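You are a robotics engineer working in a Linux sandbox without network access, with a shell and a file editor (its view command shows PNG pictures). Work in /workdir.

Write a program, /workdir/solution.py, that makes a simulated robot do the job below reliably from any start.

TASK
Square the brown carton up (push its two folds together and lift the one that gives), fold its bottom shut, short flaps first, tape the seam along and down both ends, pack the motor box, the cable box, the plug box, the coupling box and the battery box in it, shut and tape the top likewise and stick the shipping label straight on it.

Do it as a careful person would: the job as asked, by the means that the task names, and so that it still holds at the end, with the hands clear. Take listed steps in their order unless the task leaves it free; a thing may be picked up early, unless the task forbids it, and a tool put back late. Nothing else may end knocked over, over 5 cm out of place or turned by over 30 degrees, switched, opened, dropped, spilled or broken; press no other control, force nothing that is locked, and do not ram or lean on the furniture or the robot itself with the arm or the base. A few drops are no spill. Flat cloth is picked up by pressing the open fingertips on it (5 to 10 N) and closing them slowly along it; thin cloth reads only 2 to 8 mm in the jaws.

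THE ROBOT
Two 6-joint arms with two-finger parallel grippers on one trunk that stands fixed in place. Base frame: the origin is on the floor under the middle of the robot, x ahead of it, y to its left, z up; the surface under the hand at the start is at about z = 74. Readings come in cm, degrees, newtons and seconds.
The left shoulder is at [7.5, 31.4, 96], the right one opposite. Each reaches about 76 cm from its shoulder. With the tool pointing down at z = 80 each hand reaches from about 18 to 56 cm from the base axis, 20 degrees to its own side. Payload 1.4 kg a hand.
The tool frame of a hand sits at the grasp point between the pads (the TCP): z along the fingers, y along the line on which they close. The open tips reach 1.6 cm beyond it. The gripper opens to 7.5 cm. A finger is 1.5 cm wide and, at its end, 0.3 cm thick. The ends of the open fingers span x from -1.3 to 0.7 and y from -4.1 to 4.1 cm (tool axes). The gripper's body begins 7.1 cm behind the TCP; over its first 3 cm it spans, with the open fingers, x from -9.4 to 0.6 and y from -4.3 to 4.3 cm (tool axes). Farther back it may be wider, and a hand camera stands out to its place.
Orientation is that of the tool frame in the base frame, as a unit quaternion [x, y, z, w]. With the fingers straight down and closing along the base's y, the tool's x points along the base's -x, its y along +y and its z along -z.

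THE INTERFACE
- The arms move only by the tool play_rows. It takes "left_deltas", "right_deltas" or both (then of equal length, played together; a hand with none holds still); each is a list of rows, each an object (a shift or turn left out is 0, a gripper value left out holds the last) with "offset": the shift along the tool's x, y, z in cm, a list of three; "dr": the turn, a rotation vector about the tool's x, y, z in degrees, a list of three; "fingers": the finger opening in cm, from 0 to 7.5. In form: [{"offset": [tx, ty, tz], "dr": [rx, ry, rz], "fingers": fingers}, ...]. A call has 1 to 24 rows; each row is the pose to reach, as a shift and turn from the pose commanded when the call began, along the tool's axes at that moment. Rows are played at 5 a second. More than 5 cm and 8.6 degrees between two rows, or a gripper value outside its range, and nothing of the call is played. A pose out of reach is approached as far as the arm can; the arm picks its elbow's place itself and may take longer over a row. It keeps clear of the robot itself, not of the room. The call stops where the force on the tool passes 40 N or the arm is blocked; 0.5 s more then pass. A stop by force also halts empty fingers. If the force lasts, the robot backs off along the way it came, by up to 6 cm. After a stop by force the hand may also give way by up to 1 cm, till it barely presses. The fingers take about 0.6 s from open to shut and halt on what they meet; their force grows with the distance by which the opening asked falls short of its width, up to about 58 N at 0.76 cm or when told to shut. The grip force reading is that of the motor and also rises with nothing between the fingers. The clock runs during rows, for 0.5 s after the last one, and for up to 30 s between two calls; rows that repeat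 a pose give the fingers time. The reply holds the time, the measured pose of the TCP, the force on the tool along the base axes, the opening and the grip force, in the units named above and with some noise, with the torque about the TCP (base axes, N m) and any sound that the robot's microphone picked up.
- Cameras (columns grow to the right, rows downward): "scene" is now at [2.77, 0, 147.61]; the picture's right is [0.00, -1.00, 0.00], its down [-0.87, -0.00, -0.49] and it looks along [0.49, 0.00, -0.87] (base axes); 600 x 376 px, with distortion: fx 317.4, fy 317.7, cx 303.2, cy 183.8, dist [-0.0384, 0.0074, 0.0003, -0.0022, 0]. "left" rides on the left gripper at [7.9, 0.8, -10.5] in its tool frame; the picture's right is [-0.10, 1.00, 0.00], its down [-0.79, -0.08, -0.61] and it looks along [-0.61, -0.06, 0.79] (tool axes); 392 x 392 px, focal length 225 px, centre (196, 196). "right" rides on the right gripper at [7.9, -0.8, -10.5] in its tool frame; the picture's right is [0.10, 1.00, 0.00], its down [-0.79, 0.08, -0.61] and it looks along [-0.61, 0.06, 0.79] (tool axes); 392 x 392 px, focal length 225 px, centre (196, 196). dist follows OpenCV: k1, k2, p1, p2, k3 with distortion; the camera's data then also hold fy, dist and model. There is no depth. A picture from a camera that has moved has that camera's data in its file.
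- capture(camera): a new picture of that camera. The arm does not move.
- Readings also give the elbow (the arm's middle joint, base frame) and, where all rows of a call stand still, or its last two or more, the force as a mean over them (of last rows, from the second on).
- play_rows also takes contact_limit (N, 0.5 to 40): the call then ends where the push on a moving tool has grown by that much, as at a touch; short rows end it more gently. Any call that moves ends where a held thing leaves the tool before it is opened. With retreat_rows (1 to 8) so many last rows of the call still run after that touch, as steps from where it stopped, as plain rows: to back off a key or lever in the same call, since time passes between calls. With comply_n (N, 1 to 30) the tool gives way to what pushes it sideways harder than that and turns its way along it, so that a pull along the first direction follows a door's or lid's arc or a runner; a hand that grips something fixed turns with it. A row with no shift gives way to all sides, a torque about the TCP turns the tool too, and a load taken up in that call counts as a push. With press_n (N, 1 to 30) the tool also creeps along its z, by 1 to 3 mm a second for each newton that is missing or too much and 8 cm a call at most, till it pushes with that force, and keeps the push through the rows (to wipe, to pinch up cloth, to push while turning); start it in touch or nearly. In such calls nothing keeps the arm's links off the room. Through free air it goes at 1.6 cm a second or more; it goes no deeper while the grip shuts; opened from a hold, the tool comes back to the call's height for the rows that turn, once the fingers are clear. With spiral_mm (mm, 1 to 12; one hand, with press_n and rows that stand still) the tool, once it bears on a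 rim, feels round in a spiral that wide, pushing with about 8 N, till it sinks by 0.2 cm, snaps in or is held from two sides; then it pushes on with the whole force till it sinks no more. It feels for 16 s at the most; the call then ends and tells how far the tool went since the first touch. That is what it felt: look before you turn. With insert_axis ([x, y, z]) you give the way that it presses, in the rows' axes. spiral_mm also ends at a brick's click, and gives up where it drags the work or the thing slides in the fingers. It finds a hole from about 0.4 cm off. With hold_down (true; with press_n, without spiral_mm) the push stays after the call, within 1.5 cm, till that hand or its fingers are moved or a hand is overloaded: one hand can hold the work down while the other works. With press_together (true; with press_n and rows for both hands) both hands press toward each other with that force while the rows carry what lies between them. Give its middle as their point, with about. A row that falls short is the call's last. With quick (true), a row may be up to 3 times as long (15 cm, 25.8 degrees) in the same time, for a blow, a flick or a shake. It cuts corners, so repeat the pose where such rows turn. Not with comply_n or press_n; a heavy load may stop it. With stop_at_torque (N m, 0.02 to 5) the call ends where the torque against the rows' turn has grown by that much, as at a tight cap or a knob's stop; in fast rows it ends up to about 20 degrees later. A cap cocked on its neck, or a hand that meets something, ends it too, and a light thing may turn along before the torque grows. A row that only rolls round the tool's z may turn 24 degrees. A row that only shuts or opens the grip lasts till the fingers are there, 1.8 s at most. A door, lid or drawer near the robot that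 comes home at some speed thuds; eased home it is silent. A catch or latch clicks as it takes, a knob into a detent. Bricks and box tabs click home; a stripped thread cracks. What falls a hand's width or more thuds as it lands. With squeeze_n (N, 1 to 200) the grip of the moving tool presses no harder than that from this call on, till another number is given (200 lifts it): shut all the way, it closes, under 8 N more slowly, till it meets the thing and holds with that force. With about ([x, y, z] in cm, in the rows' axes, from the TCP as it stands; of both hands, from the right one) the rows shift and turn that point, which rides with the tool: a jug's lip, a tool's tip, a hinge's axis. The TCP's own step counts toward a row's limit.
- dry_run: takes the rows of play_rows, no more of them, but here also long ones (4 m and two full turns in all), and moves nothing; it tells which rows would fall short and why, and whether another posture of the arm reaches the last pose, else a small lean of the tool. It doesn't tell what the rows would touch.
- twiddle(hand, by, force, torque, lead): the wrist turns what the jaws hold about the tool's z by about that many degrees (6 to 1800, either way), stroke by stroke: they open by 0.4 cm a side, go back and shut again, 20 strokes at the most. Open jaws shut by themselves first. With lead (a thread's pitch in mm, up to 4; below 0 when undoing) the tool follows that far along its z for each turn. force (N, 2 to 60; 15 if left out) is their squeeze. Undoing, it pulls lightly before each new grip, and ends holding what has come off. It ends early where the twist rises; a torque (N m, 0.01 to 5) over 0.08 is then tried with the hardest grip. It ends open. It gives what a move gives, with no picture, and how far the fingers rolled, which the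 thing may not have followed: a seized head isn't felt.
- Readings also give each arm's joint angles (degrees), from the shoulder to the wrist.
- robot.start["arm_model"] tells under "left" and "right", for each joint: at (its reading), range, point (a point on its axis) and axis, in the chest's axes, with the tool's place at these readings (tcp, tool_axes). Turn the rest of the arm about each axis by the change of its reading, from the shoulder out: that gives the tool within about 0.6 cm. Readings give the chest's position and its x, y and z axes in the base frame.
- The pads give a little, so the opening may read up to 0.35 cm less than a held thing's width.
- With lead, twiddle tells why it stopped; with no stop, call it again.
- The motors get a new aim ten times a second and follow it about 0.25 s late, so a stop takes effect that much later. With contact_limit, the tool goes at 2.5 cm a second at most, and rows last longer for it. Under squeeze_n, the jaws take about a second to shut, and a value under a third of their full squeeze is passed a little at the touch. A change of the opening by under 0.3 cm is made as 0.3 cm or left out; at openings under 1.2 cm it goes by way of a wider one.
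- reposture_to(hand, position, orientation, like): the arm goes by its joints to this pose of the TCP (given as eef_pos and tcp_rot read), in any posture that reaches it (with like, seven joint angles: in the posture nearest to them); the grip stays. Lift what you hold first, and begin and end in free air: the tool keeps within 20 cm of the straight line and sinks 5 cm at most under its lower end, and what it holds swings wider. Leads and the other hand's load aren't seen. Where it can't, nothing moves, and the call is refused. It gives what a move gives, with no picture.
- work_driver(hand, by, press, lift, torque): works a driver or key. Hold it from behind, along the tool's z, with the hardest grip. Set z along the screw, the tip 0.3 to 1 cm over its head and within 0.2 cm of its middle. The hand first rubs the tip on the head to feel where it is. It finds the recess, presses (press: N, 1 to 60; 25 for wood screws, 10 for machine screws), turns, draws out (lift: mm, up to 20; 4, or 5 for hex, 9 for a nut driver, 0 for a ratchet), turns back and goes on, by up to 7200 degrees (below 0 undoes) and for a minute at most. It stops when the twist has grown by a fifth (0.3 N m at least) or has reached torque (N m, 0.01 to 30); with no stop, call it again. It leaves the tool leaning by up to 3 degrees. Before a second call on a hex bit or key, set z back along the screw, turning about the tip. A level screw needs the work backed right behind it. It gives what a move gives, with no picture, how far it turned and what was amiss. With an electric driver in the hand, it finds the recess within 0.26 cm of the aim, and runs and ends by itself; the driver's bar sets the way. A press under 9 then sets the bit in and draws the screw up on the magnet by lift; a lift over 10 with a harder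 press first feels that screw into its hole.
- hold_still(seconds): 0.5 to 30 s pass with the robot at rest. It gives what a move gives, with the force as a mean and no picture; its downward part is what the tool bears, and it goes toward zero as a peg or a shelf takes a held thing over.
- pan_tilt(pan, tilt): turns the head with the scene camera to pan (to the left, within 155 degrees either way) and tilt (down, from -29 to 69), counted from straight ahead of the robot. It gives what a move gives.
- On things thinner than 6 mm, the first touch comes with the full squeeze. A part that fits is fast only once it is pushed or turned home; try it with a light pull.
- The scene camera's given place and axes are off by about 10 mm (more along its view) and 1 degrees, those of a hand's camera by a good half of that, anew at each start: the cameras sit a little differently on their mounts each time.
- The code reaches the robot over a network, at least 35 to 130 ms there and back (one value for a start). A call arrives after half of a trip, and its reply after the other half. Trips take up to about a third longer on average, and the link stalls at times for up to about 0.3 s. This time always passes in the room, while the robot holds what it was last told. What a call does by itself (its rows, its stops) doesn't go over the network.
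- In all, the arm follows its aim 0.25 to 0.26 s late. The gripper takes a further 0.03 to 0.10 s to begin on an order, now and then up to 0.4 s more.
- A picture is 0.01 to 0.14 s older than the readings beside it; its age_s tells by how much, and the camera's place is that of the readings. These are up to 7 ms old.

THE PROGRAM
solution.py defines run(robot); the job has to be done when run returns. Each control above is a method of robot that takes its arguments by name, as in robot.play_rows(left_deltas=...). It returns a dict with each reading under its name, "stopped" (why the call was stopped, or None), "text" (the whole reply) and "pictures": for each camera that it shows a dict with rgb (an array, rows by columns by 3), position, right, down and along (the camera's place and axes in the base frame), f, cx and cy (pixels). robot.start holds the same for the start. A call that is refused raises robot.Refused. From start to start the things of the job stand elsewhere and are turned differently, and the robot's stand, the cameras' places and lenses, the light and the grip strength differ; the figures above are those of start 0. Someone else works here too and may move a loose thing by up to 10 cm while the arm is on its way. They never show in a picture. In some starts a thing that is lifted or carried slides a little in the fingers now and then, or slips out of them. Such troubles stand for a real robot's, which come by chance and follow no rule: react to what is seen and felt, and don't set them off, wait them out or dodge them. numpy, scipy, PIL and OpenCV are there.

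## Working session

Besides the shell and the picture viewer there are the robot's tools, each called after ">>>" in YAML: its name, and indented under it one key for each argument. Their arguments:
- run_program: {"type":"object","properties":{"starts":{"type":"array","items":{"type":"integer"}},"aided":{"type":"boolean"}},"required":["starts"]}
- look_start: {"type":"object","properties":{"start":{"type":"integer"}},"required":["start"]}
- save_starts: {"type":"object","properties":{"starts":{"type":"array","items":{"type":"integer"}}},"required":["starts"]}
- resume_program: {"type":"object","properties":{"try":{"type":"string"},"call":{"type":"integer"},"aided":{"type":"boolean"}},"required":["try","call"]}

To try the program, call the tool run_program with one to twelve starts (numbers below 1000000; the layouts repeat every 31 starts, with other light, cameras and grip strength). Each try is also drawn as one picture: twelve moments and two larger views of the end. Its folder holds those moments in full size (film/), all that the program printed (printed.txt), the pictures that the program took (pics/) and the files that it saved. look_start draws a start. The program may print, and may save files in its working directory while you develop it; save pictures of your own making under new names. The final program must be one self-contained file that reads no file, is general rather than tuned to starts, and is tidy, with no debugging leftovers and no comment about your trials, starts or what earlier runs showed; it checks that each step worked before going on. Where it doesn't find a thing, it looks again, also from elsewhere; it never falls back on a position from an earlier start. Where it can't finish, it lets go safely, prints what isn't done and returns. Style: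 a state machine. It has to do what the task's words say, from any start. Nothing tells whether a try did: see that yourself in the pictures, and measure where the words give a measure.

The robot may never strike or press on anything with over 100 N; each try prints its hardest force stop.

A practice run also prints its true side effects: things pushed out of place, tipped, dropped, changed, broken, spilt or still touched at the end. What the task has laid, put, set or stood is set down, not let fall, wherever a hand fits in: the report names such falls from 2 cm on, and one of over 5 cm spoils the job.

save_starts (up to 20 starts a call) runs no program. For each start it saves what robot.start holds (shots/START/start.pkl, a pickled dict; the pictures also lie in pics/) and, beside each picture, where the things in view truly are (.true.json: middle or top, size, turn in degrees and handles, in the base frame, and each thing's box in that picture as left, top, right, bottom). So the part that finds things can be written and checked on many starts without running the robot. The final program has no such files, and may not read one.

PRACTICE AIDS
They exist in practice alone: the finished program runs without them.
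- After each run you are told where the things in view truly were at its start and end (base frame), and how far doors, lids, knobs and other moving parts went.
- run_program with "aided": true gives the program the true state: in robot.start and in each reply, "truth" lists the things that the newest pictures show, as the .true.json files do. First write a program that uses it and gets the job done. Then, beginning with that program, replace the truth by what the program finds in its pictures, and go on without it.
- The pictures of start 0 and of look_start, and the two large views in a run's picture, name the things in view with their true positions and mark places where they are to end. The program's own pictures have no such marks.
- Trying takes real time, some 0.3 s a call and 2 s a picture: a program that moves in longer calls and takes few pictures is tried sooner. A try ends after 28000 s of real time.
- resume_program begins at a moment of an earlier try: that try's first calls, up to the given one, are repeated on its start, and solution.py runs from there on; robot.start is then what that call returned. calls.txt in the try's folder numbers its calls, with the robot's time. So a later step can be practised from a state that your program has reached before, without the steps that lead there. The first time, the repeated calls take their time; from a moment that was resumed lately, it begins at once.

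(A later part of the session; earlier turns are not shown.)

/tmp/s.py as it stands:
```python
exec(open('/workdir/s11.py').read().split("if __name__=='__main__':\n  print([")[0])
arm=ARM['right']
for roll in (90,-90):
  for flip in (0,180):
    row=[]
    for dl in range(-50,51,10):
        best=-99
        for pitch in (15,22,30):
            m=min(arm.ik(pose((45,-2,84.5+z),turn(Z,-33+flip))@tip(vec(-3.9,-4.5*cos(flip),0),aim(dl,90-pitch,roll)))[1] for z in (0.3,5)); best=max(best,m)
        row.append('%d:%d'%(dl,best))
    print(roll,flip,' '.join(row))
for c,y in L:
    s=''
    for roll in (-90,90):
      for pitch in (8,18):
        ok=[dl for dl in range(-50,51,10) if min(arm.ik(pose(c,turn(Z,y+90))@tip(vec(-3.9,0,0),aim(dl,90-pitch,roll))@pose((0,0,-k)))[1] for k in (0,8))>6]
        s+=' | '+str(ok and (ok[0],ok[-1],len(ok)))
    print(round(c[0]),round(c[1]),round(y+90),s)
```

>>> run_program:
  starts: [31,32,33,34,35,36,37,38,39,40,41,42]
  aided: true

```text
start 31: the program ran to its end; ended at 103 s after 60 calls; force stops 0; side effects: none; picture: runs/094_start31/film.png
truly, at the start (base frame, cm): brown carton middle [35.4, 5.1, 74.2], turned -76.0 degrees; motor box middle [27.3, 29.6, 76.1], turned 139.0 degrees; brown carton inside top [31.1, 4.0, 82.8], turned -76.0 degrees; cable box middle [40.1, 25.1, 75.8], turned -92.0 degrees; plug box middle [61.6, 6.8, 75.6], turned 144.0 degrees; coupling box middle [52.8, 30.6, 76.0], turned -119.0 degrees; battery box middle [55.6, 18.6, 75.3], turned 78.0 degrees; brown carton back bottom flap middle [30.5, -13.7, 75.2], turned to 0.0 degrees (shut 90.0, open 0.0); brown carton back wall middle [39.6, -11.4, 75.2], turned to 178.0 degrees (shut 90.0, open 0.0); brown carton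 left wall middle [34.5, 8.5, 74.9], turned to 2.0 degrees (shut 90.0, open 0.0); brown carton left top flap middle [43.3, 10.7, 74.9], turned to 0.0 degrees (shut 90.0, open 0.0); brown carton front bottom flap middle [26.3, 2.8, 74.2], turned to 0.0 degrees (shut 90.0, open 0.0); brown carton left bottom flap middle [25.8, 6.3, 74.9], turned to 0.0 degrees (shut 90.0, open 0.0); brown carton front top flap middle [44.5, 7.4, 74.2], turned to 0.0 degrees (shut 90.0, open 0.0); brown carton back top flap middle [48.7, -9.0, 75.2], turned to 0.0 degrees (shut 90.0, open 0.0); red tape gun middle [50.1, -42.4, 76.9], turned 32.0 degrees
truly, at the end (base frame, cm): brown carton middle [35.4, 5.1, 74.2], turned -76.0 degrees; motor box middle [27.3, 29.6, 76.1], turned 139.0 degrees; brown carton inside top [31.1, 4.0, 82.8], turned -76.0 degrees; cable box middle [40.1, 25.1, 75.8], turned -92.0 degrees; plug box middle [61.6, 6.8, 75.6], turned 144.0 degrees; coupling box middle [52.8, 30.6, 76.0], turned -119.0 degrees; battery box middle [55.6, 18.6, 75.3], turned 78.0 degrees; shipping label middle [74.9, -43.0, 81.5], turned -65.0 degrees; red tape gun middle [50.1, -42.4, 76.9], turned 32.0 degrees; brown carton back bottom flap middle [30.5, -13.7, 75.2], turned to 0.0 degrees (shut 90.0, open 0.0)
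truly, parts that move: brown carton back bottom flap turns from 90 (shut) to 0 (open) degrees: 0 at the start, 0 to 0 on the way, 0 at the end; brown carton back wall turns from 90 (shut) to 0 (open) degrees: 178 at the start, 178 to 178 on the way, 178 at the end; brown carton left wall turns from 90 (shut) to 0 (open) degrees: 2 at the start, 2 to 2 on the way, 2 at the end; brown carton left top flap turns from 90 (shut) to 0 (open) degrees: 0 at the start, 0 to 0 on the way, 0 at the end; brown carton front bottom flap turns from 90 (shut) to 0 (open) degrees: 0 at the start, 0 to 0 on the way, 0 at the end; brown carton left bottom flap turns from 90 (shut) to 0 (open) degrees: 0 at the start, 0 to 0 on the way, 0 at the end; brown carton front top flap turns from 90 (shut) to 0 (open) degrees: 0 at the start, 0 to 0 on the way, 0 at the end; brown carton back top flap turns from 90 (shut) to 0 (open) degrees: 0 at the start, 0 to 0 on the way, 0 at the end
1/2 survey; 60/103 stage_gun;

start 32: the program ran to its end; ended at 102 s after 59 calls; force stops 0; side effects: none; picture: runs/094_start32/film.png
truly, at the start (base frame, cm): brown carton middle [32.0, 8.1, 74.2], turned -65.0 degrees; motor box middle [36.8, 47.3, 76.1], turned 42.0 degrees; brown carton inside top [28.0, 6.2, 82.8], turned -65.0 degrees; cable box middle [59.9, 19.9, 75.8], turned 18.0 degrees; plug box middle [49.3, 43.7, 75.6], turned 51.0 degrees; coupling box middle [38.1, 34.2, 76.0], turned -124.0 degrees; battery box middle [47.3, 25.8, 75.3], turned -122.0 degrees; shipping label middle [64.1, -33.0, 81.5], turned -90.0 degrees; brown carton front bottom flap middle [23.5, 4.1, 74.2], turned to 0.0 degrees (shut 90.0, open 0.0); brown carton left bottom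 flap middle [22.4, 7.5, 74.9], turned to 0.0 degrees (shut 90.0, open 0.0); brown carton back bottom flap middle [30.7, -11.3, 75.2], turned to 0.0 degrees (shut 90.0, open 0.0); brown carton left wall middle [30.5, 11.3, 74.9], turned to 2.0 degrees (shut 90.0, open 0.0); brown carton back wall middle [39.2, -7.3, 75.2], turned to 178.0 degrees (shut 90.0, open 0.0); brown carton left top flap middle [38.7, 15.1, 74.9], turned to 0.0 degrees (shut 90.0, open 0.0); brown carton front top flap middle [40.5, 12.1, 74.2], turned to 0.0 degrees (shut 90.0, open 0.0); brown carton back top flap middle [47.7, -3.3, 75.2], turned to 0.0 degrees (shut 90.0, open 0.0)
truly, at the end (base frame, cm): brown carton middle [32.0, 8.1, 74.2], turned -65.0 degrees; motor box middle [36.8, 47.3, 76.1], turned 42.0 degrees; brown carton inside top [28.0, 6.2, 82.8], turned -65.0 degrees; cable box middle [59.9, 19.9, 75.8], turned 18.0 degrees; plug box middle [49.3, 43.7, 75.6], turned 51.0 degrees; coupling box middle [38.1, 34.2, 76.0], turned -124.0 degrees; battery box middle [47.3, 25.8, 75.3], turned -122.0 degrees; shipping label middle [64.1, -33.0, 81.5], turned -90.0 degrees; red tape gun middle [41.1, -34.1, 76.9], turned -6.0 degrees; brown carton left top flap middle [38.7, 15.1, 74.9], turned to 0.0 degrees (shut 90.0, open 0.0); brown carton left wall middle [30.5, 11.3, 74.9], turned to 2.0 degrees (shut 90.0, open 0.0)
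truly, parts that move: brown carton front bottom flap turns from 90 (shut) to 0 (open) degrees: 0 at the start, 0 to 0 on the way, 0 at the end; brown carton left bottom flap turns from 90 (shut) to 0 (open) degrees: 0 at the start, 0 to 0 on the way, 0 at the end; brown carton back bottom flap turns from 90 (shut) to 0 (open) degrees: 0 at the start, 0 to 0 on the way, 0 at the end; brown carton left wall turns from 90 (shut) to 0 (open) degrees: 2 at the start, 2 to 2 on the way, 2 at the end; brown carton back wall turns from 90 (shut) to 0 (open) degrees: 178 at the start, 178 to 178 on the way, 178 at the end; brown carton left top flap turns from 90 (shut) to 0 (open) degrees: 0 at the start, 0 to 0 on the way, 0 at the end; brown carton front top flap turns from 90 (shut) to 0 (open) degrees: 0 at the start, 0 to 0 on the way, 0 at the end; brown carton back top flap turns from 90 (shut) to 0 (open) degrees: 0 at the start, 0 to 0 on the way, 0 at the end
1/2 survey; 59/102 stage_gun;

start 33: the program ran to its end; ended at 110 s after 60 calls; force stops 0; side effects: none; picture: runs/094_start33/film.png
truly, at the start (base frame, cm): brown carton middle [39.1, -0.8, 74.2], turned -94.0 degrees; motor box middle [37.0, 40.0, 76.1], turned 100.0 degrees; brown carton inside top [34.6, -0.5, 82.8], turned -94.0 degrees; cable box middle [37.5, 25.2, 75.8], turned 104.0 degrees; plug box middle [65.6, 19.0, 75.6], turned -58.0 degrees; coupling box middle [60.8, 7.0, 76.0], turned -154.0 degrees; battery box middle [61.8, 29.9, 75.3], turned 89.0 degrees; shipping label middle [64.5, -38.0, 81.5], turned -90.0 degrees; brown carton front bottom flap middle [29.7, -0.1, 74.2], turned to 0.0 degrees (shut 90.0, open 0.0); brown carton left bottom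 flap middle [30.4, 3.3, 74.9], turned to 0.0 degrees (shut 90.0, open 0.0); brown carton back bottom flap middle [28.6, -17.1, 75.2], turned to 0.0 degrees (shut 90.0, open 0.0); brown carton left wall middle [39.3, 2.7, 74.9], turned to 2.0 degrees (shut 90.0, open 0.0); brown carton back wall middle [38.0, -17.7, 75.2], turned to 178.0 degrees (shut 90.0, open 0.0); brown carton front top flap middle [48.5, -1.4, 74.2], turned to 0.0 degrees (shut 90.0, open 0.0); brown carton left top flap middle [48.3, 2.1, 74.9], turned to 0.0 degrees (shut 90.0, open 0.0); brown carton back top flap middle [47.3, -18.3, 75.2], turned to 0.0 degrees (shut 90.0, open 0.0)
truly, at the end (base frame, cm): brown carton middle [39.1, -0.8, 74.2], turned -94.0 degrees; motor box middle [37.0, 40.0, 76.1], turned 100.0 degrees; brown carton inside top [34.6, -0.5, 82.8], turned -94.0 degrees; cable box middle [37.5, 25.2, 75.8], turned 104.0 degrees; plug box middle [65.6, 19.0, 75.6], turned -58.0 degrees; coupling box middle [60.8, 7.0, 76.0], turned -154.0 degrees; battery box middle [61.8, 29.9, 75.3], turned 89.0 degrees; shipping label middle [64.5, -38.0, 81.5], turned -90.0 degrees; red tape gun middle [40.4, -40.6, 76.9], turned 10.0 degrees; brown carton back bottom flap middle [28.6, -17.1, 75.2], turned to 0.0 degrees (shut 90.0, open 0.0); brown carton back wall middle [38.0, -17.7, 75.2], turned to 178.0 degrees (shut 90.0, open 0.0)
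truly, parts that move: brown carton front bottom flap turns from 90 (shut) to 0 (open) degrees: 0 at the start, 0 to 0 on the way, 0 at the end; brown carton left bottom flap turns from 90 (shut) to 0 (open) degrees: 0 at the start, 0 to 0 on the way, 0 at the end; brown carton back bottom flap turns from 90 (shut) to 0 (open) degrees: 0 at the start, 0 to 0 on the way, 0 at the end; brown carton left wall turns from 90 (shut) to 0 (open) degrees: 2 at the start, 2 to 2 on the way, 2 at the end; brown carton back wall turns from 90 (shut) to 0 (open) degrees: 178 at the start, 178 to 178 on the way, 178 at the end; brown carton front top flap turns from 90 (shut) to 0 (open) degrees: 0 at the start, 0 to 0 on the way, 0 at the end; brown carton left top flap turns from 90 (shut) to 0 (open) degrees: 0 at the start, 0 to 0 on the way, 0 at the end; brown carton back top flap turns from 90 (shut) to 0 (open) degrees: 0 at the start, 0 to 0 on the way, 0 at the end
1/2 survey; 60/110 stage_gun;

start 34: the program ran to its end; ended at 102 s after 60 calls; force stops 0; side effects: none; picture: runs/094_start34/film.png
truly, at the start (base frame, cm): brown carton middle [42.8, 0.9, 74.2], turned -64.0 degrees; motor box middle [40.8, 30.3, 76.1], turned -101.0 degrees; brown carton inside top [38.8, -1.0, 82.8], turned -64.0 degrees; cable box middle [62.9, 32.6, 75.8], turned -74.0 degrees; plug box middle [30.2, 24.2, 75.6], turned -97.0 degrees; coupling box middle [72.7, -1.3, 76.0], turned 117.0 degrees; battery box middle [64.2, 14.8, 75.3], turned -124.0 degrees; brown carton front bottom flap middle [34.3, -3.2, 74.2], turned to 0.0 degrees (shut 90.0, open 0.0); brown carton back bottom flap middle [41.8, -18.5, 75.2], turned to 0.0 degrees (shut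 90.0, open 0.0); brown carton left bottom flap middle [33.2, 0.1, 74.9], turned to 0.0 degrees (shut 90.0, open 0.0); brown carton back wall middle [50.2, -14.4, 75.2], turned to 178.0 degrees (shut 90.0, open 0.0); brown carton left wall middle [41.2, 4.1, 74.9], turned to 2.0 degrees (shut 90.0, open 0.0); brown carton front top flap middle [51.2, 5.0, 74.2], turned to 0.0 degrees (shut 90.0, open 0.0); brown carton left top flap middle [49.3, 8.0, 74.9], turned to 0.0 degrees (shut 90.0, open 0.0); brown carton back top flap middle [58.7, -10.2, 75.2], turned to 0.0 degrees (shut 90.0, open 0.0); red tape gun middle [45.5, -42.9, 76.9], turned 5.0 degrees
truly, at the end (base frame, cm): brown carton middle [42.8, 0.9, 74.2], turned -64.0 degrees; motor box middle [40.8, 30.3, 76.1], turned -101.0 degrees; brown carton inside top [38.8, -1.0, 82.8], turned -64.0 degrees; cable box middle [62.9, 32.6, 75.8], turned -74.0 degrees; plug box middle [30.2, 24.2, 75.6], turned -97.0 degrees; coupling box middle [72.7, -1.3, 76.0], turned 117.0 degrees; battery box middle [64.2, 14.8, 75.3], turned -124.0 degrees; shipping label middle [73.6, -37.1, 81.5], turned -55.0 degrees; red tape gun middle [45.5, -42.9, 76.9], turned 5.0 degrees; brown carton back bottom flap middle [41.8, -18.5, 75.2], turned to 0.0 degrees (shut 90.0, open 0.0)
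truly, parts that move: brown carton front bottom flap turns from 90 (shut) to 0 (open) degrees: 0 at the start, 0 to 0 on the way, 0 at the end; brown carton back bottom flap turns from 90 (shut) to 0 (open) degrees: 0 at the start, 0 to 0 on the way, 0 at the end; brown carton left bottom flap turns from 90 (shut) to 0 (open) degrees: 0 at the start, 0 to 0 on the way, 0 at the end; brown carton back wall turns from 90 (shut) to 0 (open) degrees: 178 at the start, 178 to 178 on the way, 178 at the end; brown carton left wall turns from 90 (shut) to 0 (open) degrees: 2 at the start, 2 to 2 on the way, 2 at the end; brown carton front top flap turns from 90 (shut) to 0 (open) degrees: 0 at the start, 0 to 0 on the way, 0 at the end; brown carton left top flap turns from 90 (shut) to 0 (open) degrees: 0 at the start, 0 to 0 on the way, 0 at the end; brown carton back top flap turns from 90 (shut) to 0 (open) degrees: 0 at the start, 0 to 0 on the way, 0 at the end
1/2 survey; 60/102 stage_gun;

start 35: the program ran to its end; ended at 99 s after 59 calls; force stops 0; side effects: none; picture: runs/094_start35/film.png
truly, at the start (base frame, cm): motor box middle [52.5, 30.9, 76.1], turned -37.0 degrees; brown carton inside top [44.6, -3.7, 82.8], turned -104.0 degrees; cable box middle [71.6, 4.0, 75.8], turned 166.0 degrees; plug box middle [71.5, 19.3, 75.6], turned -166.0 degrees; coupling box middle [43.9, 15.3, 76.0], turned -162.0 degrees; battery box middle [60.0, 20.5, 75.3], turned -16.0 degrees; brown carton back bottom flap middle [35.5, -18.9, 75.2], turned to 0.0 degrees (shut 90.0, open 0.0); brown carton front bottom flap middle [39.8, -2.4, 74.2], turned to 0.0 degrees (shut 90.0, open 0.0); brown carton back wall middle [44.6, -21.2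, 75.2], turned to 178.0 degrees (shut 90.0, open 0.0); brown carton left bottom flap middle [41.0, 0.9, 74.9], turned to 0.0 degrees (shut 90.0, open 0.0); brown carton left wall middle [49.7, -1.4, 74.9], turned to 2.0 degrees (shut 90.0, open 0.0); brown carton back top flap middle [53.7, -23.6, 75.2], turned to 0.0 degrees (shut 90.0, open 0.0); brown carton front top flap middle [58.0, -7.1, 74.2], turned to 0.0 degrees (shut 90.0, open 0.0); brown carton left top flap middle [58.5, -3.6, 74.9], turned to 0.0 degrees (shut 90.0, open 0.0)
truly, at the end (base frame, cm): brown carton middle [48.9, -4.8, 74.2], turned -104.0 degrees; motor box middle [52.5, 30.9, 76.1], turned -37.0 degrees; brown carton inside top [44.6, -3.7, 82.8], turned -104.0 degrees; cable box middle [71.6, 4.0, 75.8], turned 166.0 degrees; plug box middle [71.5, 19.3, 75.6], turned -166.0 degrees; coupling box middle [43.9, 15.3, 76.0], turned -162.0 degrees; battery box middle [60.0, 20.5, 75.3], turned -16.0 degrees; shipping label middle [78.3, -35.9, 81.5], turned -92.0 degrees; red tape gun middle [50.0, -44.0, 76.9], turned 1.0 degrees; brown carton back bottom flap middle [35.5, -18.9, 75.2], turned to 0.0 degrees (shut 90.0, open 0.0); brown carton back wall middle [44.6, -21.2, 75.2], turned to 178.0 degrees (shut 90.0, open 0.0)
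truly, parts that move: brown carton back bottom flap turns from 90 (shut) to 0 (open) degrees: 0 at the start, 0 to 0 on the way, 0 at the end; brown carton front bottom flap turns from 90 (shut) to 0 (open) degrees: 0 at the start, 0 to 0 on the way, 0 at the end; brown carton back wall turns from 90 (shut) to 0 (open) degrees: 178 at the start, 178 to 178 on the way, 178 at the end; brown carton left bottom flap turns from 90 (shut) to 0 (open) degrees: 0 at the start, 0 to 0 on the way, 0 at the end; brown carton left wall turns from 90 (shut) to 0 (open) degrees: 2 at the start, 2 to 2 on the way, 2 at the end; brown carton back top flap turns from 90 (shut) to 0 (open) degrees: 0 at the start, 0 to 0 on the way, 0 at the end; brown carton front top flap turns from 90 (shut) to 0 (open) degrees: 0 at the start, 0 to 0 on the way, 0 at the end; brown carton left top flap turns from 90 (shut) to 0 (open) degrees: 0 at the start, 0 to 0 on the way, 0 at the end
1/2 survey; 59/99 stage_gun;

start 36: the program ran to its end; ended at 100 s after 59 calls; force stops 0; side effects: none; picture: runs/094_start36/film.png
truly, at the start (base frame, cm): motor box middle [29.4, 34.7, 76.1], turned 141.0 degrees; brown carton inside top [41.8, -5.0, 82.8], turned -72.0 degrees; cable box middle [43.1, 36.5, 75.8], turned -53.0 degrees; plug box middle [46.1, 23.4, 75.6], turned 46.0 degrees; coupling box middle [61.2, 18.5, 76.0], turned -121.0 degrees; battery box middle [65.6, 9.7, 75.3], turned -130.0 degrees; shipping label middle [69.2, -41.6, 81.5], turned -75.0 degrees; brown carton left bottom flap middle [36.4, -3.1, 74.9], turned to 0.0 degrees (shut 90.0, open 0.0); brown carton front bottom flap middle [37.1, -6.6, 74.2], turned to 0.0 degrees (shut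 90.0, open 0.0); brown carton left wall middle [44.9, -0.3, 74.9], turned to 2.0 degrees (shut 90.0, open 0.0); brown carton back bottom flap middle [42.3, -22.7, 75.2], turned to 0.0 degrees (shut 90.0, open 0.0); brown carton back wall middle [51.2, -19.8, 75.2], turned to 178.0 degrees (shut 90.0, open 0.0); brown carton left top flap middle [53.5, 2.4, 74.9], turned to 0.0 degrees (shut 90.0, open 0.0); brown carton front top flap middle [54.9, -0.8, 74.2], turned to 0.0 degrees (shut 90.0, open 0.0); brown carton back top flap middle [60.2, -16.9, 75.2], turned to 0.0 degrees (shut 90.0, open 0.0)
truly, at the end (base frame, cm): brown carton middle [46.0, -3.7, 74.2], turned -72.0 degrees; motor box middle [29.4, 34.7, 76.1], turned 141.0 degrees; brown carton inside top [41.8, -5.0, 82.8], turned -72.0 degrees; cable box middle [43.1, 36.5, 75.8], turned -53.0 degrees; plug box middle [46.1, 23.4, 75.6], turned 46.0 degrees; coupling box middle [61.2, 18.5, 76.0], turned -121.0 degrees; battery box middle [65.6, 9.7, 75.3], turned -130.0 degrees; shipping label middle [69.2, -41.6, 81.5], turned -75.0 degrees; red tape gun middle [42.9, -49.8, 76.9], turned -15.0 degrees; brown carton back bottom flap middle [42.3, -22.7, 75.2], turned to 0.0 degrees (shut 90.0, open 0.0)
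truly, parts that move: brown carton left bottom flap turns from 90 (shut) to 0 (open) degrees: 0 at the start, 0 to 0 on the way, 0 at the end; brown carton front bottom flap turns from 90 (shut) to 0 (open) degrees: 0 at the start, 0 to 0 on the way, 0 at the end; brown carton left wall turns from 90 (shut) to 0 (open) degrees: 2 at the start, 2 to 2 on the way, 2 at the end; brown carton back bottom flap turns from 90 (shut) to 0 (open) degrees: 0 at the start, 0 to 0 on the way, 0 at the end; brown carton back wall turns from 90 (shut) to 0 (open) degrees: 178 at the start, 178 to 178 on the way, 178 at the end; brown carton left top flap turns from 90 (shut) to 0 (open) degrees: 0 at the start, 0 to 0 on the way, 0 at the end; brown carton front top flap turns from 90 (shut) to 0 (open) degrees: 0 at the start, 0 to 0 on the way, 0 at the end; brown carton back top flap turns from 90 (shut) to 0 (open) degrees: 0 at the start, 0 to 0 on the way, 0 at the end
1/2 survey; 59/100 stage_gun;

start 37: the program ran to its end; ended at 105 s after 59 calls; force stops 0; side effects: none; picture: runs/094_start37/film.png
truly, at the start (base frame, cm): brown carton middle [40.0, -4.9, 74.2], turned -111.0 degrees; motor box middle [24.7, 21.5, 76.1], turned -89.0 degrees; brown carton inside top [35.8, -3.4, 82.8], turned -111.0 degrees; cable box middle [46.9, 39.6, 75.8], turned -160.0 degrees; plug box middle [60.1, 17.2, 75.6], turned 178.0 degrees; coupling box middle [40.8, 19.8, 76.0], turned -10.0 degrees; battery box middle [48.8, 18.6, 75.3], turned -135.0 degrees; shipping label middle [66.8, -37.1, 81.5], turned -82.0 degrees; brown carton front bottom flap middle [31.2, -1.6, 74.2], turned to 0.0 degrees (shut 90.0, open 0.0); brown carton back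 bottom flap middle [25.2, -17.5, 75.2], turned to 0.0 degrees (shut 90.0, open 0.0); brown carton left bottom flap middle [32.8, 1.5, 74.9], turned to 0.0 degrees (shut 90.0, open 0.0); brown carton back wall middle [34.0, -20.8, 75.2], turned to 178.0 degrees (shut 90.0, open 0.0); brown carton left wall middle [41.2, -1.6, 74.9], turned to 2.0 degrees (shut 90.0, open 0.0); brown carton front top flap middle [48.8, -8.2, 74.2], turned to 0.0 degrees (shut 90.0, open 0.0); brown carton back top flap middle [42.8, -24.1, 75.2], turned to 0.0 degrees (shut 90.0, open 0.0); brown carton left top flap middle [49.6, -4.8, 74.9], turned to 0.0 degrees (shut 90.0, open 0.0)
truly, at the end (base frame, cm): motor box middle [24.7, 21.5, 76.1], turned -89.0 degrees; brown carton inside top [35.8, -3.4, 82.8], turned -111.0 degrees; cable box middle [46.9, 39.6, 75.8], turned -160.0 degrees; plug box middle [60.1, 17.2, 75.6], turned 178.0 degrees; coupling box middle [40.8, 19.8, 76.0], turned -10.0 degrees; battery box middle [48.8, 18.6, 75.3], turned -135.0 degrees; shipping label middle [66.8, -37.1, 81.5], turned -82.0 degrees; red tape gun middle [40.6, -44.6, 76.9], turned -13.0 degrees; brown carton right top flap middle [41.2, -27.3, 74.5], turned to -0.0 degrees (shut 90.0, open 0.0); brown carton back wall middle [34.0, -20.8, 75.2], turned to 178.0 degrees (shut 90.0, open 0.0); brown carton back bottom flap middle [25.2, -17.5, 75.2], turned to 0.0 degrees (shut 90.0, open 0.0); brown carton back top flap middle [42.8, -24.1, 75.2], turned to 0.0 degrees (shut 90.0, open 0.0)
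truly, parts that move: brown carton front bottom flap turns from 90 (shut) to 0 (open) degrees: 0 at the start, 0 to 0 on the way, 0 at the end; brown carton back bottom flap turns from 90 (shut) to 0 (open) degrees: 0 at the start, 0 to 0 on the way, 0 at the end; brown carton left bottom flap turns from 90 (shut) to 0 (open) degrees: 0 at the start, 0 to 0 on the way, 0 at the end; brown carton back wall turns from 90 (shut) to 0 (open) degrees: 178 at the start, 178 to 178 on the way, 178 at the end; brown carton left wall turns from 90 (shut) to 0 (open) degrees: 2 at the start, 2 to 2 on the way, 2 at the end; brown carton front top flap turns from 90 (shut) to 0 (open) degrees: 0 at the start, 0 to 0 on the way, 0 at the end; brown carton back top flap turns from 90 (shut) to 0 (open) degrees: 0 at the start, 0 to 0 on the way, 0 at the end; brown carton left top flap turns from 90 (shut) to 0 (open) degrees: 0 at the start, 0 to 0 on the way, 0 at the end
1/2 survey; 59/105 stage_gun;

start 38: the program ran to its end; ended at 160 s after 92 calls; force stops 0; side effects: none; picture: runs/094_start38/film.png
truly, at the start (base frame, cm): brown carton middle [49.9, 11.3, 74.2], turned -105.0 degrees; motor box middle [30.9, 48.3, 76.1], turned 88.0 degrees; brown carton inside top [45.6, 12.5, 82.8], turned -105.0 degrees; cable box middle [42.6, 48.2, 75.8], turned -124.0 degrees; plug box middle [70.8, 36.2, 75.6], turned 92.0 degrees; coupling box middle [72.4, 18.5, 76.0], turned 102.0 degrees; battery box middle [64.1, 27.1, 75.3], turned 130.0 degrees; shipping label middle [71.2, -26.2, 81.5], turned -102.0 degrees; brown carton back bottom flap middle [36.5, -2.7, 75.2], turned to 0.0 degrees (shut 90.0, open 0.0); brown carton back wall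 middle [45.6, -5.1, 75.2], turned to 178.0 degrees (shut 90.0, open 0.0); brown carton front bottom flap middle [40.8, 13.7, 74.2], turned to 0.0 degrees (shut 90.0, open 0.0); brown carton left bottom flap middle [42.1, 17.0, 74.9], turned to 0.0 degrees (shut 90.0, open 0.0); brown carton back top flap middle [54.6, -7.5, 75.2], turned to 0.0 degrees (shut 90.0, open 0.0); brown carton left wall middle [50.8, 14.7, 74.9], turned to 2.0 degrees (shut 90.0, open 0.0); brown carton front top flap middle [59.0, 9.0, 74.2], turned to 0.0 degrees (shut 90.0, open 0.0); brown carton left top flap middle [59.5, 12.5, 74.9], turned to 0.0 degrees (shut 90.0, open 0.0)
truly, at the end (base frame, cm): motor box middle [30.9, 48.3, 76.1], turned 88.0 degrees; brown carton inside top [45.6, 12.5, 82.8], turned -105.0 degrees; cable box middle [42.6, 48.2, 75.8], turned -124.0 degrees; plug box middle [70.8, 36.2, 75.6], turned 92.0 degrees; coupling box middle [72.4, 18.5, 76.0], turned 102.0 degrees; battery box middle [64.1, 27.1, 75.3], turned 130.0 degrees; shipping label middle [71.2, -26.2, 81.5], turned -102.0 degrees; red tape gun middle [48.3, -33.2, 76.9], turned 5.0 degrees; brown carton left bottom flap middle [42.1, 17.0, 74.9], turned to 0.0 degrees (shut 90.0, open 0.0); brown carton front bottom flap middle [40.8, 13.7, 74.2], turned to 0.0 degrees (shut 90.0, open 0.0)
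truly, parts that move: brown carton back bottom flap turns from 90 (shut) to 0 (open) degrees: 0 at the start, 0 to 0 on the way, 0 at the end; brown carton back wall turns from 90 (shut) to 0 (open) degrees: 178 at the start, 178 to 178 on the way, 178 at the end; brown carton front bottom flap turns from 90 (shut) to 0 (open) degrees: 0 at the start, 0 to 0 on the way, 0 at the end; brown carton left bottom flap turns from 90 (shut) to 0 (open) degrees: 0 at the start, 0 to 0 on the way, 0 at the end; brown carton back top flap turns from 90 (shut) to 0 (open) degrees: 0 at the start, 0 to 0 on the way, 0 at the end; brown carton left wall turns from 90 (shut) to 0 (open) degrees: 2 at the start, 2 to 2 on the way, 2 at the end; brown carton front top flap turns from 90 (shut) to 0 (open) degrees: 0 at the start, 0 to 0 on the way, 0 at the end; brown carton left top flap turns from 90 (shut) to 0 (open) degrees: 0 at the start, 0 to 0 on the way, 0 at the end
1/1 survey; Could not find the things: the cable is not to be seen.
92/160 survey;

start 39: the program ran to its end; ended at 97 s after 58 calls; force stops 0; side effects: none; picture: runs/094_start39/film.png
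truly, at the start (base frame, cm): motor box middle [29.1, 29.6, 76.1], turned 160.0 degrees; brown carton inside top [34.7, 7.8, 82.8], turned -106.0 degrees; cable box middle [67.8, 25.7, 75.8], turned -84.0 degrees; plug box middle [59.4, -5.2, 75.6], turned -7.0 degrees; coupling box middle [49.8, 42.5, 76.0], turned -170.0 degrees; battery box middle [57.9, 31.5, 75.3], turned 56.0 degrees; shipping label middle [69.3, -35.2, 81.5], turned -76.0 degrees; brown carton back bottom flap middle [25.4, -7.2, 75.2], turned to 0.0 degrees (shut 90.0, open 0.0); brown carton back wall middle [34.4, -9.8, 75.2], turned to 178.0 degrees (shut 90.0, open 0.0); brown carton left bottom flap middle [31.3, 12.4, 74.9], turned to 0.0 degrees (shut 90.0, open 0.0); brown carton front bottom flap middle [30.0, 9.1, 74.2], turned to 0.0 degrees (shut 90.0, open 0.0); brown carton left wall middle [40.0, 9.9, 74.9], turned to 2.0 degrees (shut 90.0, open 0.0); brown carton back top flap middle [43.4, -12.3, 75.2], turned to 0.0 degrees (shut 90.0, open 0.0); brown carton left top flap middle [48.6, 7.5, 74.9], turned to 0.0 degrees (shut 90.0, open 0.0); brown carton front top flap middle [48.0, 4.0, 74.2], turned to 0.0 degrees (shut 90.0, open 0.0); red tape gun middle [46.7, -37.0, 76.9], turned -13.0 degrees
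truly, at the end (base frame, cm): brown carton middle [39.0, 6.6, 74.2], turned -106.0 degrees; motor box middle [29.1, 29.6, 76.1], turned 160.0 degrees; brown carton inside top [34.7, 7.8, 82.8], turned -106.0 degrees; cable box middle [67.8, 25.7, 75.8], turned -84.0 degrees; plug box middle [59.4, -5.2, 75.6], turned -7.0 degrees; coupling box middle [49.8, 42.5, 76.0], turned -170.0 degrees; battery box middle [57.9, 31.5, 75.3], turned 56.0 degrees; shipping label middle [69.3, -35.2, 81.5], turned -76.0 degrees; red tape gun middle [46.7, -37.0, 76.9], turned -13.0 degrees
truly, parts that move: brown carton back bottom flap turns from 90 (shut) to 0 (open) degrees: 0 at the start, 0 to 0 on the way, 0 at the end; brown carton back wall turns from 90 (shut) to 0 (open) degrees: 178 at the start, 178 to 178 on the way, 178 at the end; brown carton left bottom flap turns from 90 (shut) to 0 (open) degrees: 0 at the start, 0 to 0 on the way, 0 at the end; brown carton front bottom flap turns from 90 (shut) to 0 (open) degrees: 0 at the start, 0 to 0 on the way, 0 at the end; brown carton left wall turns from 90 (shut) to 0 (open) degrees: 2 at the start, 2 to 2 on the way, 2 at the end; brown carton back top flap turns from 90 (shut) to 0 (open) degrees: 0 at the start, 0 to 0 on the way, 0 at the end; brown carton left top flap turns from 90 (shut) to 0 (open) degrees: 0 at the start, 0 to 0 on the way, 0 at the end; brown carton front top flap turns from 90 (shut) to 0 (open) degrees: 0 at the start, 0 to 0 on the way, 0 at the end
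1/1 survey; 58/97 stage_gun;

start 40: the program ran to its end; ended at 104 s after 61 calls; force stops 0; side effects: none; picture: runs/094_start40/film.png
truly, at the start (base frame, cm): brown carton middle [38.2, -6.5, 74.2], turned -119.0 degrees; motor box middle [27.6, 24.0, 76.1], turned 82.0 degrees; brown carton inside top [34.3, -4.3, 82.8], turned -119.0 degrees; cable box middle [55.2, 19.6, 75.8], turned 166.0 degrees; plug box middle [48.9, 30.2, 75.6], turned 75.0 degrees; coupling box middle [21.8, 11.8, 76.0], turned -151.0 degrees; battery box middle [59.1, 7.3, 75.3], turned 163.0 degrees; shipping label middle [61.0, -43.6, 81.5], turned -56.0 degrees; brown carton back wall middle [29.8, -21.3, 75.2], turned to 178.0 degrees (shut 90.0, open 0.0); brown carton back bottom flap middle [21.7, -16.7, 75.2], turned to 0.0 degrees (shut 90.0, open 0.0); brown carton front bottom flap middle [30.0, -1.9, 74.2], turned to 0.0 degrees (shut 90.0, open 0.0); brown carton left wall middle [39.9, -3.5, 74.9], turned to 2.0 degrees (shut 90.0, open 0.0); brown carton back top flap middle [38.0, -25.9, 75.2], turned to 0.0 degrees (shut 90.0, open 0.0); brown carton left bottom flap middle [32.0, 1.0, 74.9], turned to 0.0 degrees (shut 90.0, open 0.0); brown carton front top flap middle [46.3, -11.1, 74.2], turned to 0.0 degrees (shut 90.0, open 0.0); brown carton left top flap middle [47.7, -7.9, 74.9], turned to 0.0 degrees (shut 90.0, open 0.0)
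truly, at the end (base frame, cm): brown carton middle [38.2, -6.5, 74.2], turned -119.0 degrees; motor box middle [27.6, 24.0, 76.1], turned 82.0 degrees; brown carton inside top [34.3, -4.3, 82.8], turned -119.0 degrees; cable box middle [55.2, 19.6, 75.8], turned 166.0 degrees; plug box middle [48.9, 30.2, 75.6], turned 75.0 degrees; coupling box middle [21.8, 11.8, 76.0], turned -151.0 degrees; battery box middle [59.1, 7.3, 75.3], turned 163.0 degrees; shipping label middle [61.0, -43.6, 81.5], turned -56.0 degrees; red tape gun middle [36.1, -48.9, 76.9], turned 14.0 degrees; brown carton right top flap middle [35.9, -28.8, 74.5], turned to -0.0 degrees (shut 90.0, open 0.0); brown carton back top flap middle [38.0, -25.9, 75.2], turned to 0.0 degrees (shut 90.0, open 0.0); brown carton back wall middle [29.8, -21.3, 75.2], turned to 178.0 degrees (shut 90.0, open 0.0); brown carton back bottom flap middle [21.7, -16.7, 75.2], turned to 0.0 degrees (shut 90.0, open 0.0); label feeder middle [63.1, -42.1, 77.7], turned -56.0 degrees
truly, parts that move: brown carton back wall turns from 90 (shut) to 0 (open) degrees: 178 at the start, 178 to 178 on the way, 178 at the end; brown carton back bottom flap turns from 90 (shut) to 0 (open) degrees: 0 at the start, 0 to 0 on the way, 0 at the end; brown carton front bottom flap turns from 90 (shut) to 0 (open) degrees: 0 at the start, 0 to 0 on the way, 0 at the end; brown carton left wall turns from 90 (shut) to 0 (open) degrees: 2 at the start, 2 to 2 on the way, 2 at the end; brown carton back top flap turns from 90 (shut) to 0 (open) degrees: 0 at the start, 0 to 0 on the way, 0 at the end; brown carton left bottom flap turns from 90 (shut) to 0 (open) degrees: 0 at the start, 0 to 0 on the way, 0 at the end; brown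 carton front top flap turns from 90 (shut) to 0 (open) degrees: 0 at the start, 0 to 0 on the way, 0 at the end; brown carton left top flap turns from 90 (shut) to 0 (open) degrees: 0 at the start, 0 to 0 on the way, 0 at the end
1/1 survey; 61/104 stage_gun;

start 41: the program ran to its end; ended at 104 s after 59 calls; force stops 0; side effects: none; picture: runs/094_start41/film.png
truly, at the start (base frame, cm): brown carton middle [43.5, 1.1, 74.2], turned -99.0 degrees; motor box middle [25.6, 27.8, 76.1], turned 68.0 degrees; brown carton inside top [39.1, 1.8, 82.8], turned -99.0 degrees; cable box middle [36.1, 22.6, 75.8], turned 99.0 degrees; plug box middle [57.3, 27.0, 75.6], turned -152.0 degrees; coupling box middle [44.8, 23.0, 76.0], turned -169.0 degrees; battery box middle [58.3, 17.6, 75.3], turned -46.0 degrees; shipping label middle [67.0, -37.1, 81.5], turned -120.0 degrees; brown carton back bottom flap middle [31.7, -14.2, 75.2], turned to 0.0 degrees (shut 90.0, open 0.0); brown carton front bottom flap middle [34.3, 2.6, 74.2], turned to 0.0 degrees (shut 90.0, open 0.0); brown carton left bottom flap middle [35.2, 6.0, 74.9], turned to 0.0 degrees (shut 90.0, open 0.0); brown carton back wall middle [41.0, -15.7, 75.2], turned to 178.0 degrees (shut 90.0, open 0.0); brown carton left wall middle [44.1, 4.6, 74.9], turned to 2.0 degrees (shut 90.0, open 0.0); brown carton back top flap middle [50.2, -17.1, 75.2], turned to 0.0 degrees (shut 90.0, open 0.0); brown carton front top flap middle [52.8, -0.3, 74.2], turned to 0.0 degrees (shut 90.0, open 0.0); brown carton left top flap middle [53.0, 3.2, 74.9], turned to 0.0 degrees (shut 90.0, open 0.0)
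truly, at the end (base frame, cm): motor box middle [25.6, 27.8, 76.1], turned 68.0 degrees; brown carton inside top [39.1, 1.8, 82.8], turned -99.0 degrees; cable box middle [36.1, 22.6, 75.8], turned 99.0 degrees; plug box middle [57.3, 27.0, 75.6], turned -152.0 degrees; coupling box middle [44.8, 23.0, 76.0], turned -169.0 degrees; battery box middle [58.3, 17.6, 75.3], turned -46.0 degrees; shipping label middle [67.0, -37.1, 81.5], turned -120.0 degrees; red tape gun middle [35.4, -35.6, 76.9], turned -4.0 degrees; brown carton back bottom flap middle [31.7, -14.2, 75.2], turned to 0.0 degrees (shut 90.0, open 0.0); brown carton back wall middle [41.0, -15.7, 75.2], turned to 178.0 degrees (shut 90.0, open 0.0)
truly, parts that move: brown carton back bottom flap turns from 90 (shut) to 0 (open) degrees: 0 at the start, 0 to 0 on the way, 0 at the end; brown carton front bottom flap turns from 90 (shut) to 0 (open) degrees: 0 at the start, 0 to 0 on the way, 0 at the end; brown carton left bottom flap turns from 90 (shut) to 0 (open) degrees: 0 at the start, 0 to 0 on the way, 0 at the end; brown carton back wall turns from 90 (shut) to 0 (open) degrees: 178 at the start, 178 to 178 on the way, 178 at the end; brown carton left wall turns from 90 (shut) to 0 (open) degrees: 2 at the start, 2 to 2 on the way, 2 at the end; brown carton back top flap turns from 90 (shut) to 0 (open) degrees: 0 at the start, 0 to 0 on the way, 0 at the end; brown carton front top flap turns from 90 (shut) to 0 (open) degrees: 0 at the start, 0 to 0 on the way, 0 at the end; brown carton left top flap turns from 90 (shut) to 0 (open) degrees: 0 at the start, 0 to 0 on the way, 0 at the end
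1/2 survey; 59/104 stage_gun;

start 42: the program ran to its end; ended at 107 s after 59 calls; force stops 0; side effects: none; picture: runs/094_start42/film.png
truly, at the start (base frame, cm): brown carton middle [49.0, 3.5, 74.2], turned -90.0 degrees; motor box middle [43.1, 30.8, 76.1], turned 78.0 degrees; brown carton inside top [44.5, 3.5, 82.8], turned -90.0 degrees; cable box middle [73.9, 13.3, 75.8], turned -131.0 degrees; plug box middle [59.4, 20.9, 75.6], turned -10.0 degrees; coupling box middle [56.0, 30.2, 76.0], turned -1.0 degrees; battery box middle [65.2, 37.6, 75.3], turned -89.0 degrees; shipping label middle [74.5, -38.0, 81.5], turned -90.0 degrees; brown carton back bottom flap middle [39.6, -13.5, 75.2], turned to 0.0 degrees (shut 90.0, open 0.0); brown carton front bottom flap middle [39.6, 3.5, 74.2], turned to 0.0 degrees (shut 90.0, open 0.0); brown carton left bottom flap middle [40.0, 7.0, 74.9], turned to 0.0 degrees (shut 90.0, open 0.0); brown carton back wall middle [49.0, -13.5, 75.2], turned to 178.0 degrees (shut 90.0, open 0.0); brown carton left wall middle [49.0, 7.0, 74.9], turned to 2.0 degrees (shut 90.0, open 0.0); brown carton back top flap middle [58.4, -13.5, 75.2], turned to 0.0 degrees (shut 90.0, open 0.0); brown carton front top flap middle [58.4, 3.5, 74.2], turned to 0.0 degrees (shut 90.0, open 0.0); brown carton left top flap middle [58.0, 7.0, 74.9], turned to 0.0 degrees (shut 90.0, open 0.0)
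truly, at the end (base frame, cm): brown carton middle [49.0, 3.5, 74.2], turned -90.0 degrees; motor box middle [43.1, 30.8, 76.1], turned 78.0 degrees; brown carton inside top [44.5, 3.5, 82.8], turned -90.0 degrees; cable box middle [73.9, 13.3, 75.8], turned -131.0 degrees; plug box middle [59.4, 20.9, 75.6], turned -10.0 degrees; coupling box middle [56.0, 30.2, 76.0], turned -1.0 degrees; battery box middle [65.2, 37.6, 75.3], turned -89.0 degrees; shipping label middle [74.5, -38.0, 81.5], turned -90.0 degrees; red tape gun middle [50.4, -40.6, 76.9], turned 10.0 degrees
truly, parts that move: brown carton back bottom flap turns from 90 (shut) to 0 (open) degrees: 0 at the start, 0 to 0 on the way, 0 at the end; brown carton front bottom flap turns from 90 (shut) to 0 (open) degrees: 0 at the start, 0 to 0 on the way, 0 at the end; brown carton left bottom flap turns from 90 (shut) to 0 (open) degrees: 0 at the start, 0 to 0 on the way, 0 at the end; brown carton back wall turns from 90 (shut) to 0 (open) degrees: 178 at the start, 178 to 178 on the way, 178 at the end; brown carton left wall turns from 90 (shut) to 0 (open) degrees: 2 at the start, 2 to 2 on the way, 2 at the end; brown carton back top flap turns from 90 (shut) to 0 (open) degrees: 0 at the start, 0 to 0 on the way, 0 at the end; brown carton front top flap turns from 90 (shut) to 0 (open) degrees: 0 at the start, 0 to 0 on the way, 0 at the end; brown carton left top flap turns from 90 (shut) to 0 (open) degrees: 0 at the start, 0 to 0 on the way, 0 at the end
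1/2 survey; 59/107 stage_gun;
```

```bash
cd /workdir; cat nt.py; sed -n 60,199p new/kin.py
```

```text
import json, pickle, glob, time, warnings
for _f in ('kin','room','see','model','rig','eyes','bench','job'): exec(compile(open('/workdir/new/%s.py'%_f).read(),_f,'exec'))
np.set_printoptions(precision=2, suppress=True, linewidth=170)
def loadp(png):
    d=json.load(open(png[:-4]+'.json')); d['rgb']=cv2.imread(png)[...,::-1]
    first=png[:png.rindex('/')]+'/000_'+png.split('_')[-1]
    return Picture(d,None if first==png or not glob.glob(first) else TEAL(first))
import functools
TEAL=functools.cache(lambda f: loadp(f).teal)
def overlay(pic,px,S=3,im=None,col=(255,0,255)):
    im=cv2.resize(pic.rgb[...,::-1],None,fx=S,fy=S,interpolation=cv2.INTER_CUBIC) if im is None else im
    ends,t,n=pic.outline(px,2)
    for p in between(px,ends,t): cv2.circle(im,tuple(int(round(v)) for v in (p+0.5)*S-0.5),1,col,-1)
    return im
_st=pickle.load(open('/workdir/shots/17/start.pkl','rb'))
ARM={h:Arm(_st['arm_model'][h],np.array(_st['chest position'])) for h in HANDS}
    T[:3, :3], T[:3, 3] = R, p
    return T


def flat(x, y, yaw, z=TABLE):
    return pose((x, y, z), turn(Z, yaw))


def nudge(x):
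    """A shift and a rotation vector as a pose."""
    return pose(x[:3], cv2.Rodrigues(np.radians(x[3:6]))[0])


def up(T, height):
    return pose(height * Z) @ T


def back(T, way):
    """The tool's pose drawn back along its fingers."""
    return T @ pose(-way * Z)


def bearing(v):
    return math.degrees(math.atan2(v[1], v[0]))


def wrap(deg, period=360):
    return (deg + period / 2) % period - period / 2


def inv(T):
    return pose(-T[:3, :3].T @ T[:3, 3], T[:3, :3].T)


def apply(T, p):
    return np.asarray(p, float) @ T[:3, :3].T + T[:3, 3]


def tool(along, cam):
    """Tool axes with the fingers along `along` and the camera's side toward `cam`."""
    z = unit(along)
    x = unit(np.asarray(cam, float) - z * np.dot(cam, z))
    return np.column_stack([x, np.cross(z, x), z])


def aim(heading, lean, roll=0):
    """Tool axes with the fingers leaning from straight down toward a heading; unrolled, the camera trails."""
    return turn(Z, heading) @ tool(vec(sin(lean), 0, -cos(lean)), vec(-cos(lean), 0, -sin(lean))) @ turn(Z, roll)


def tip(p, R):
    """The tool's pose with its fingertips at p."""
    return pose(np.asarray(p, float) - R @ TIP, R)


def blend(A, B, t):
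    w = rotvec(A[:3, :3].T @ B[:3, :3])
    return pose(A[:3, 3] * (1 - t) + B[:3, 3] * t, A[:3, :3] @ turn(w, np.linalg.norm(w) * t))


def gap(A, B):
    """Distance (cm) and angle (degrees) between two poses."""
    return np.linalg.norm(A[:3, 3] - B[:3, 3]), np.linalg.norm(rotvec(A[:3, :3].T @ B[:3, :3]))


class Arm:
    """Closed-form kinematics of one arm, measured from the robot's own arm model.

    Angles: base yaw, shoulder, elbow, wrist pitch, wrist yaw, wrist roll."""
    USED = [0, 1, 3, 4, 5, 6]

    def __init__(self, model, chest):
        at, point, axis = (np.array(model[k], float)[self.USED] for k in ("at", "point", "axis"))
        self.lo, self.hi = np.array(model["range"], float)[self.USED].T
        self.sign = np.sign(axis[0, 2])
        self.base = vec(*point[0, :2], point[1, 2]) + chest
        self.offset = np.linalg.norm((point[1] - point[0])[:2])
        self.upper = np.linalg.norm(point[2] - point[1])
        self.fore = np.linalg.norm(point[3] - point[2])
        self.bend = math.degrees(math.acos((point[2] - point[1]) @ (point[3] - point[2]) / self.upper / self.fore)) - at[2]
        link = np.cross(axis[3], axis[4]) * self.sign
        self.neck = abs((point[4] - point[3]) @ link)
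        wrist = point[4] - axis[4] * ((point[4] - point[3]) @ axis[4])
        self.wrist = np.array(model["tool_axes"], float) @ (wrist - model["tcp"])

    def joints(self, q):
        """Places of the shoulder, the elbow, the wrist's pitch joint and its centre."""
        yaw = math.radians(self.sign * q[0])
        out = vec(math.cos(yaw), math.sin(yaw), 0)
        points = [self.base + out * self.offset]
        for length, deg in ((self.upper, q[1]), (self.fore, q[1] + q[2] + self.bend), (self.neck, q[1] + q[2] + q[3])):
            points.append(points[-1] + length * (math.sin(math.radians(deg)) * out + math.cos(math.radians(deg)) * Z))
        return np.array(points)

    def fk(self, q):
        R = (turn(Z, self.sign * q[0]) @ turn(Y, q[1] + q[2] + q[3])
             @ turn(X, self.sign * (q[4] - 90)) @ turn(Z, self.sign * q[5]))
        return pose(self.joints(q)[3] - R @ self.wrist, R)

    def frames(self, Q):
        """For many sets of angles at once: the places of the joints and of the wrist's motor, the TCP and the tool's axes."""
        yaw = np.radians(self.sign * Q[:, 0])
        out = np.column_stack([np.cos(yaw), np.sin(yaw), 0 * yaw])
        pitch = np.radians(np.cumsum(Q[:, 1:4], 1) + (0, self.bend, 0))[..., None]
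        links = (np.sin(pitch) * out[:, None] + np.cos(pitch) * Z) * vec(self.upper, self.fore, self.neck)[:, None]
        points = self.base + np.cumsum(np.concatenate([out[:, None] * self.offset, links], 1), 1)
        motor = points[:, 3] + 6.8 * (np.sin(pitch[:, 2]) * Z - np.cos(pitch[:, 2]) * out)
        R = (Rot.from_euler("ZYX", np.column_stack([yaw, pitch[:, 2, 0], np.radians(self.sign * (Q[:, 4] - 90))]))
             * Rot.from_rotvec(np.radians(self.sign * Q[:, 5:]) * Z)).as_matrix()
        return np.concatenate([points, motor[:, None]], 1), points[:, 3] - R @ self.wrist, R

    def torques(self, q, point, force):
        """Joint torques (N m) with which the arm puts this force on a point that rides with the tool."""
        shoulder, elbow, pitch, centre = self.joints(q)
        R = turn(Z, self.sign * q[0])
        axes = [self.sign * Z] + [R[:, 1]] * 3 + [self.sign * R @ turn(Y, q[1] + q[2] + q[3])[:, 0], self.sign * self.fk(q)[:3, 2]]
        arms = point - np.array([self.base, shoulder, elbow, pitch, centre, centre])
        return (np.cross(arms, force) * axes).sum(1) / 100

    def ik(self, T):
        """Joint angles for the pose T and their least distance to a limit (degrees, or mm to the arm's full length)."""
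        R = T[:3, :3]
        w = T[:3, 3] + R @ self.wrist - self.base
        yaw = math.atan2(w[1], w[0])
        c, s = math.cos(yaw), math.sin(yaw)
        M = np.array([[c, s, 0], [-s, c, 0], [0, 0, 1]]) @ R
        pitch = math.atan2(M[0, 2], M[2, 2])
        if pitch < -0.5:
            pitch += 2 * math.pi
        swing = -math.asin(max(-1.0, min(1.0, M[1, 2])))
        roll = math.atan2(M[1, 0], M[1, 1])
        r = math.hypot(w[0], w[1]) - self.offset - self.neck * math.sin(pitch)
        h = w[2] - self.neck * math.cos(pitch)
        fold = (r * r + h * h - self.upper ** 2 - self.fore ** 2) / (2 * self.upper * self.fore)
        elbow = math.acos(max(-1.0, min(1.0, fold)))
        shoulder = math.atan2(r, h) - math.atan2(self.fore * math.sin(elbow), self.upper + self.fore * math.cos(elbow))
        q = np.degrees([self.sign * yaw, shoulder, elbow, pitch - shoulder - elbow, self.sign * swing, self.sign * roll])
        q += (0, 0, -self.bend, self.bend, 90, 0)
        stretch = 10 * (self.upper + self.fore - math.hypot(r, h)) - 1
        return q, min((q - self.lo).min(), (self.hi - q).min(), stretch)
```

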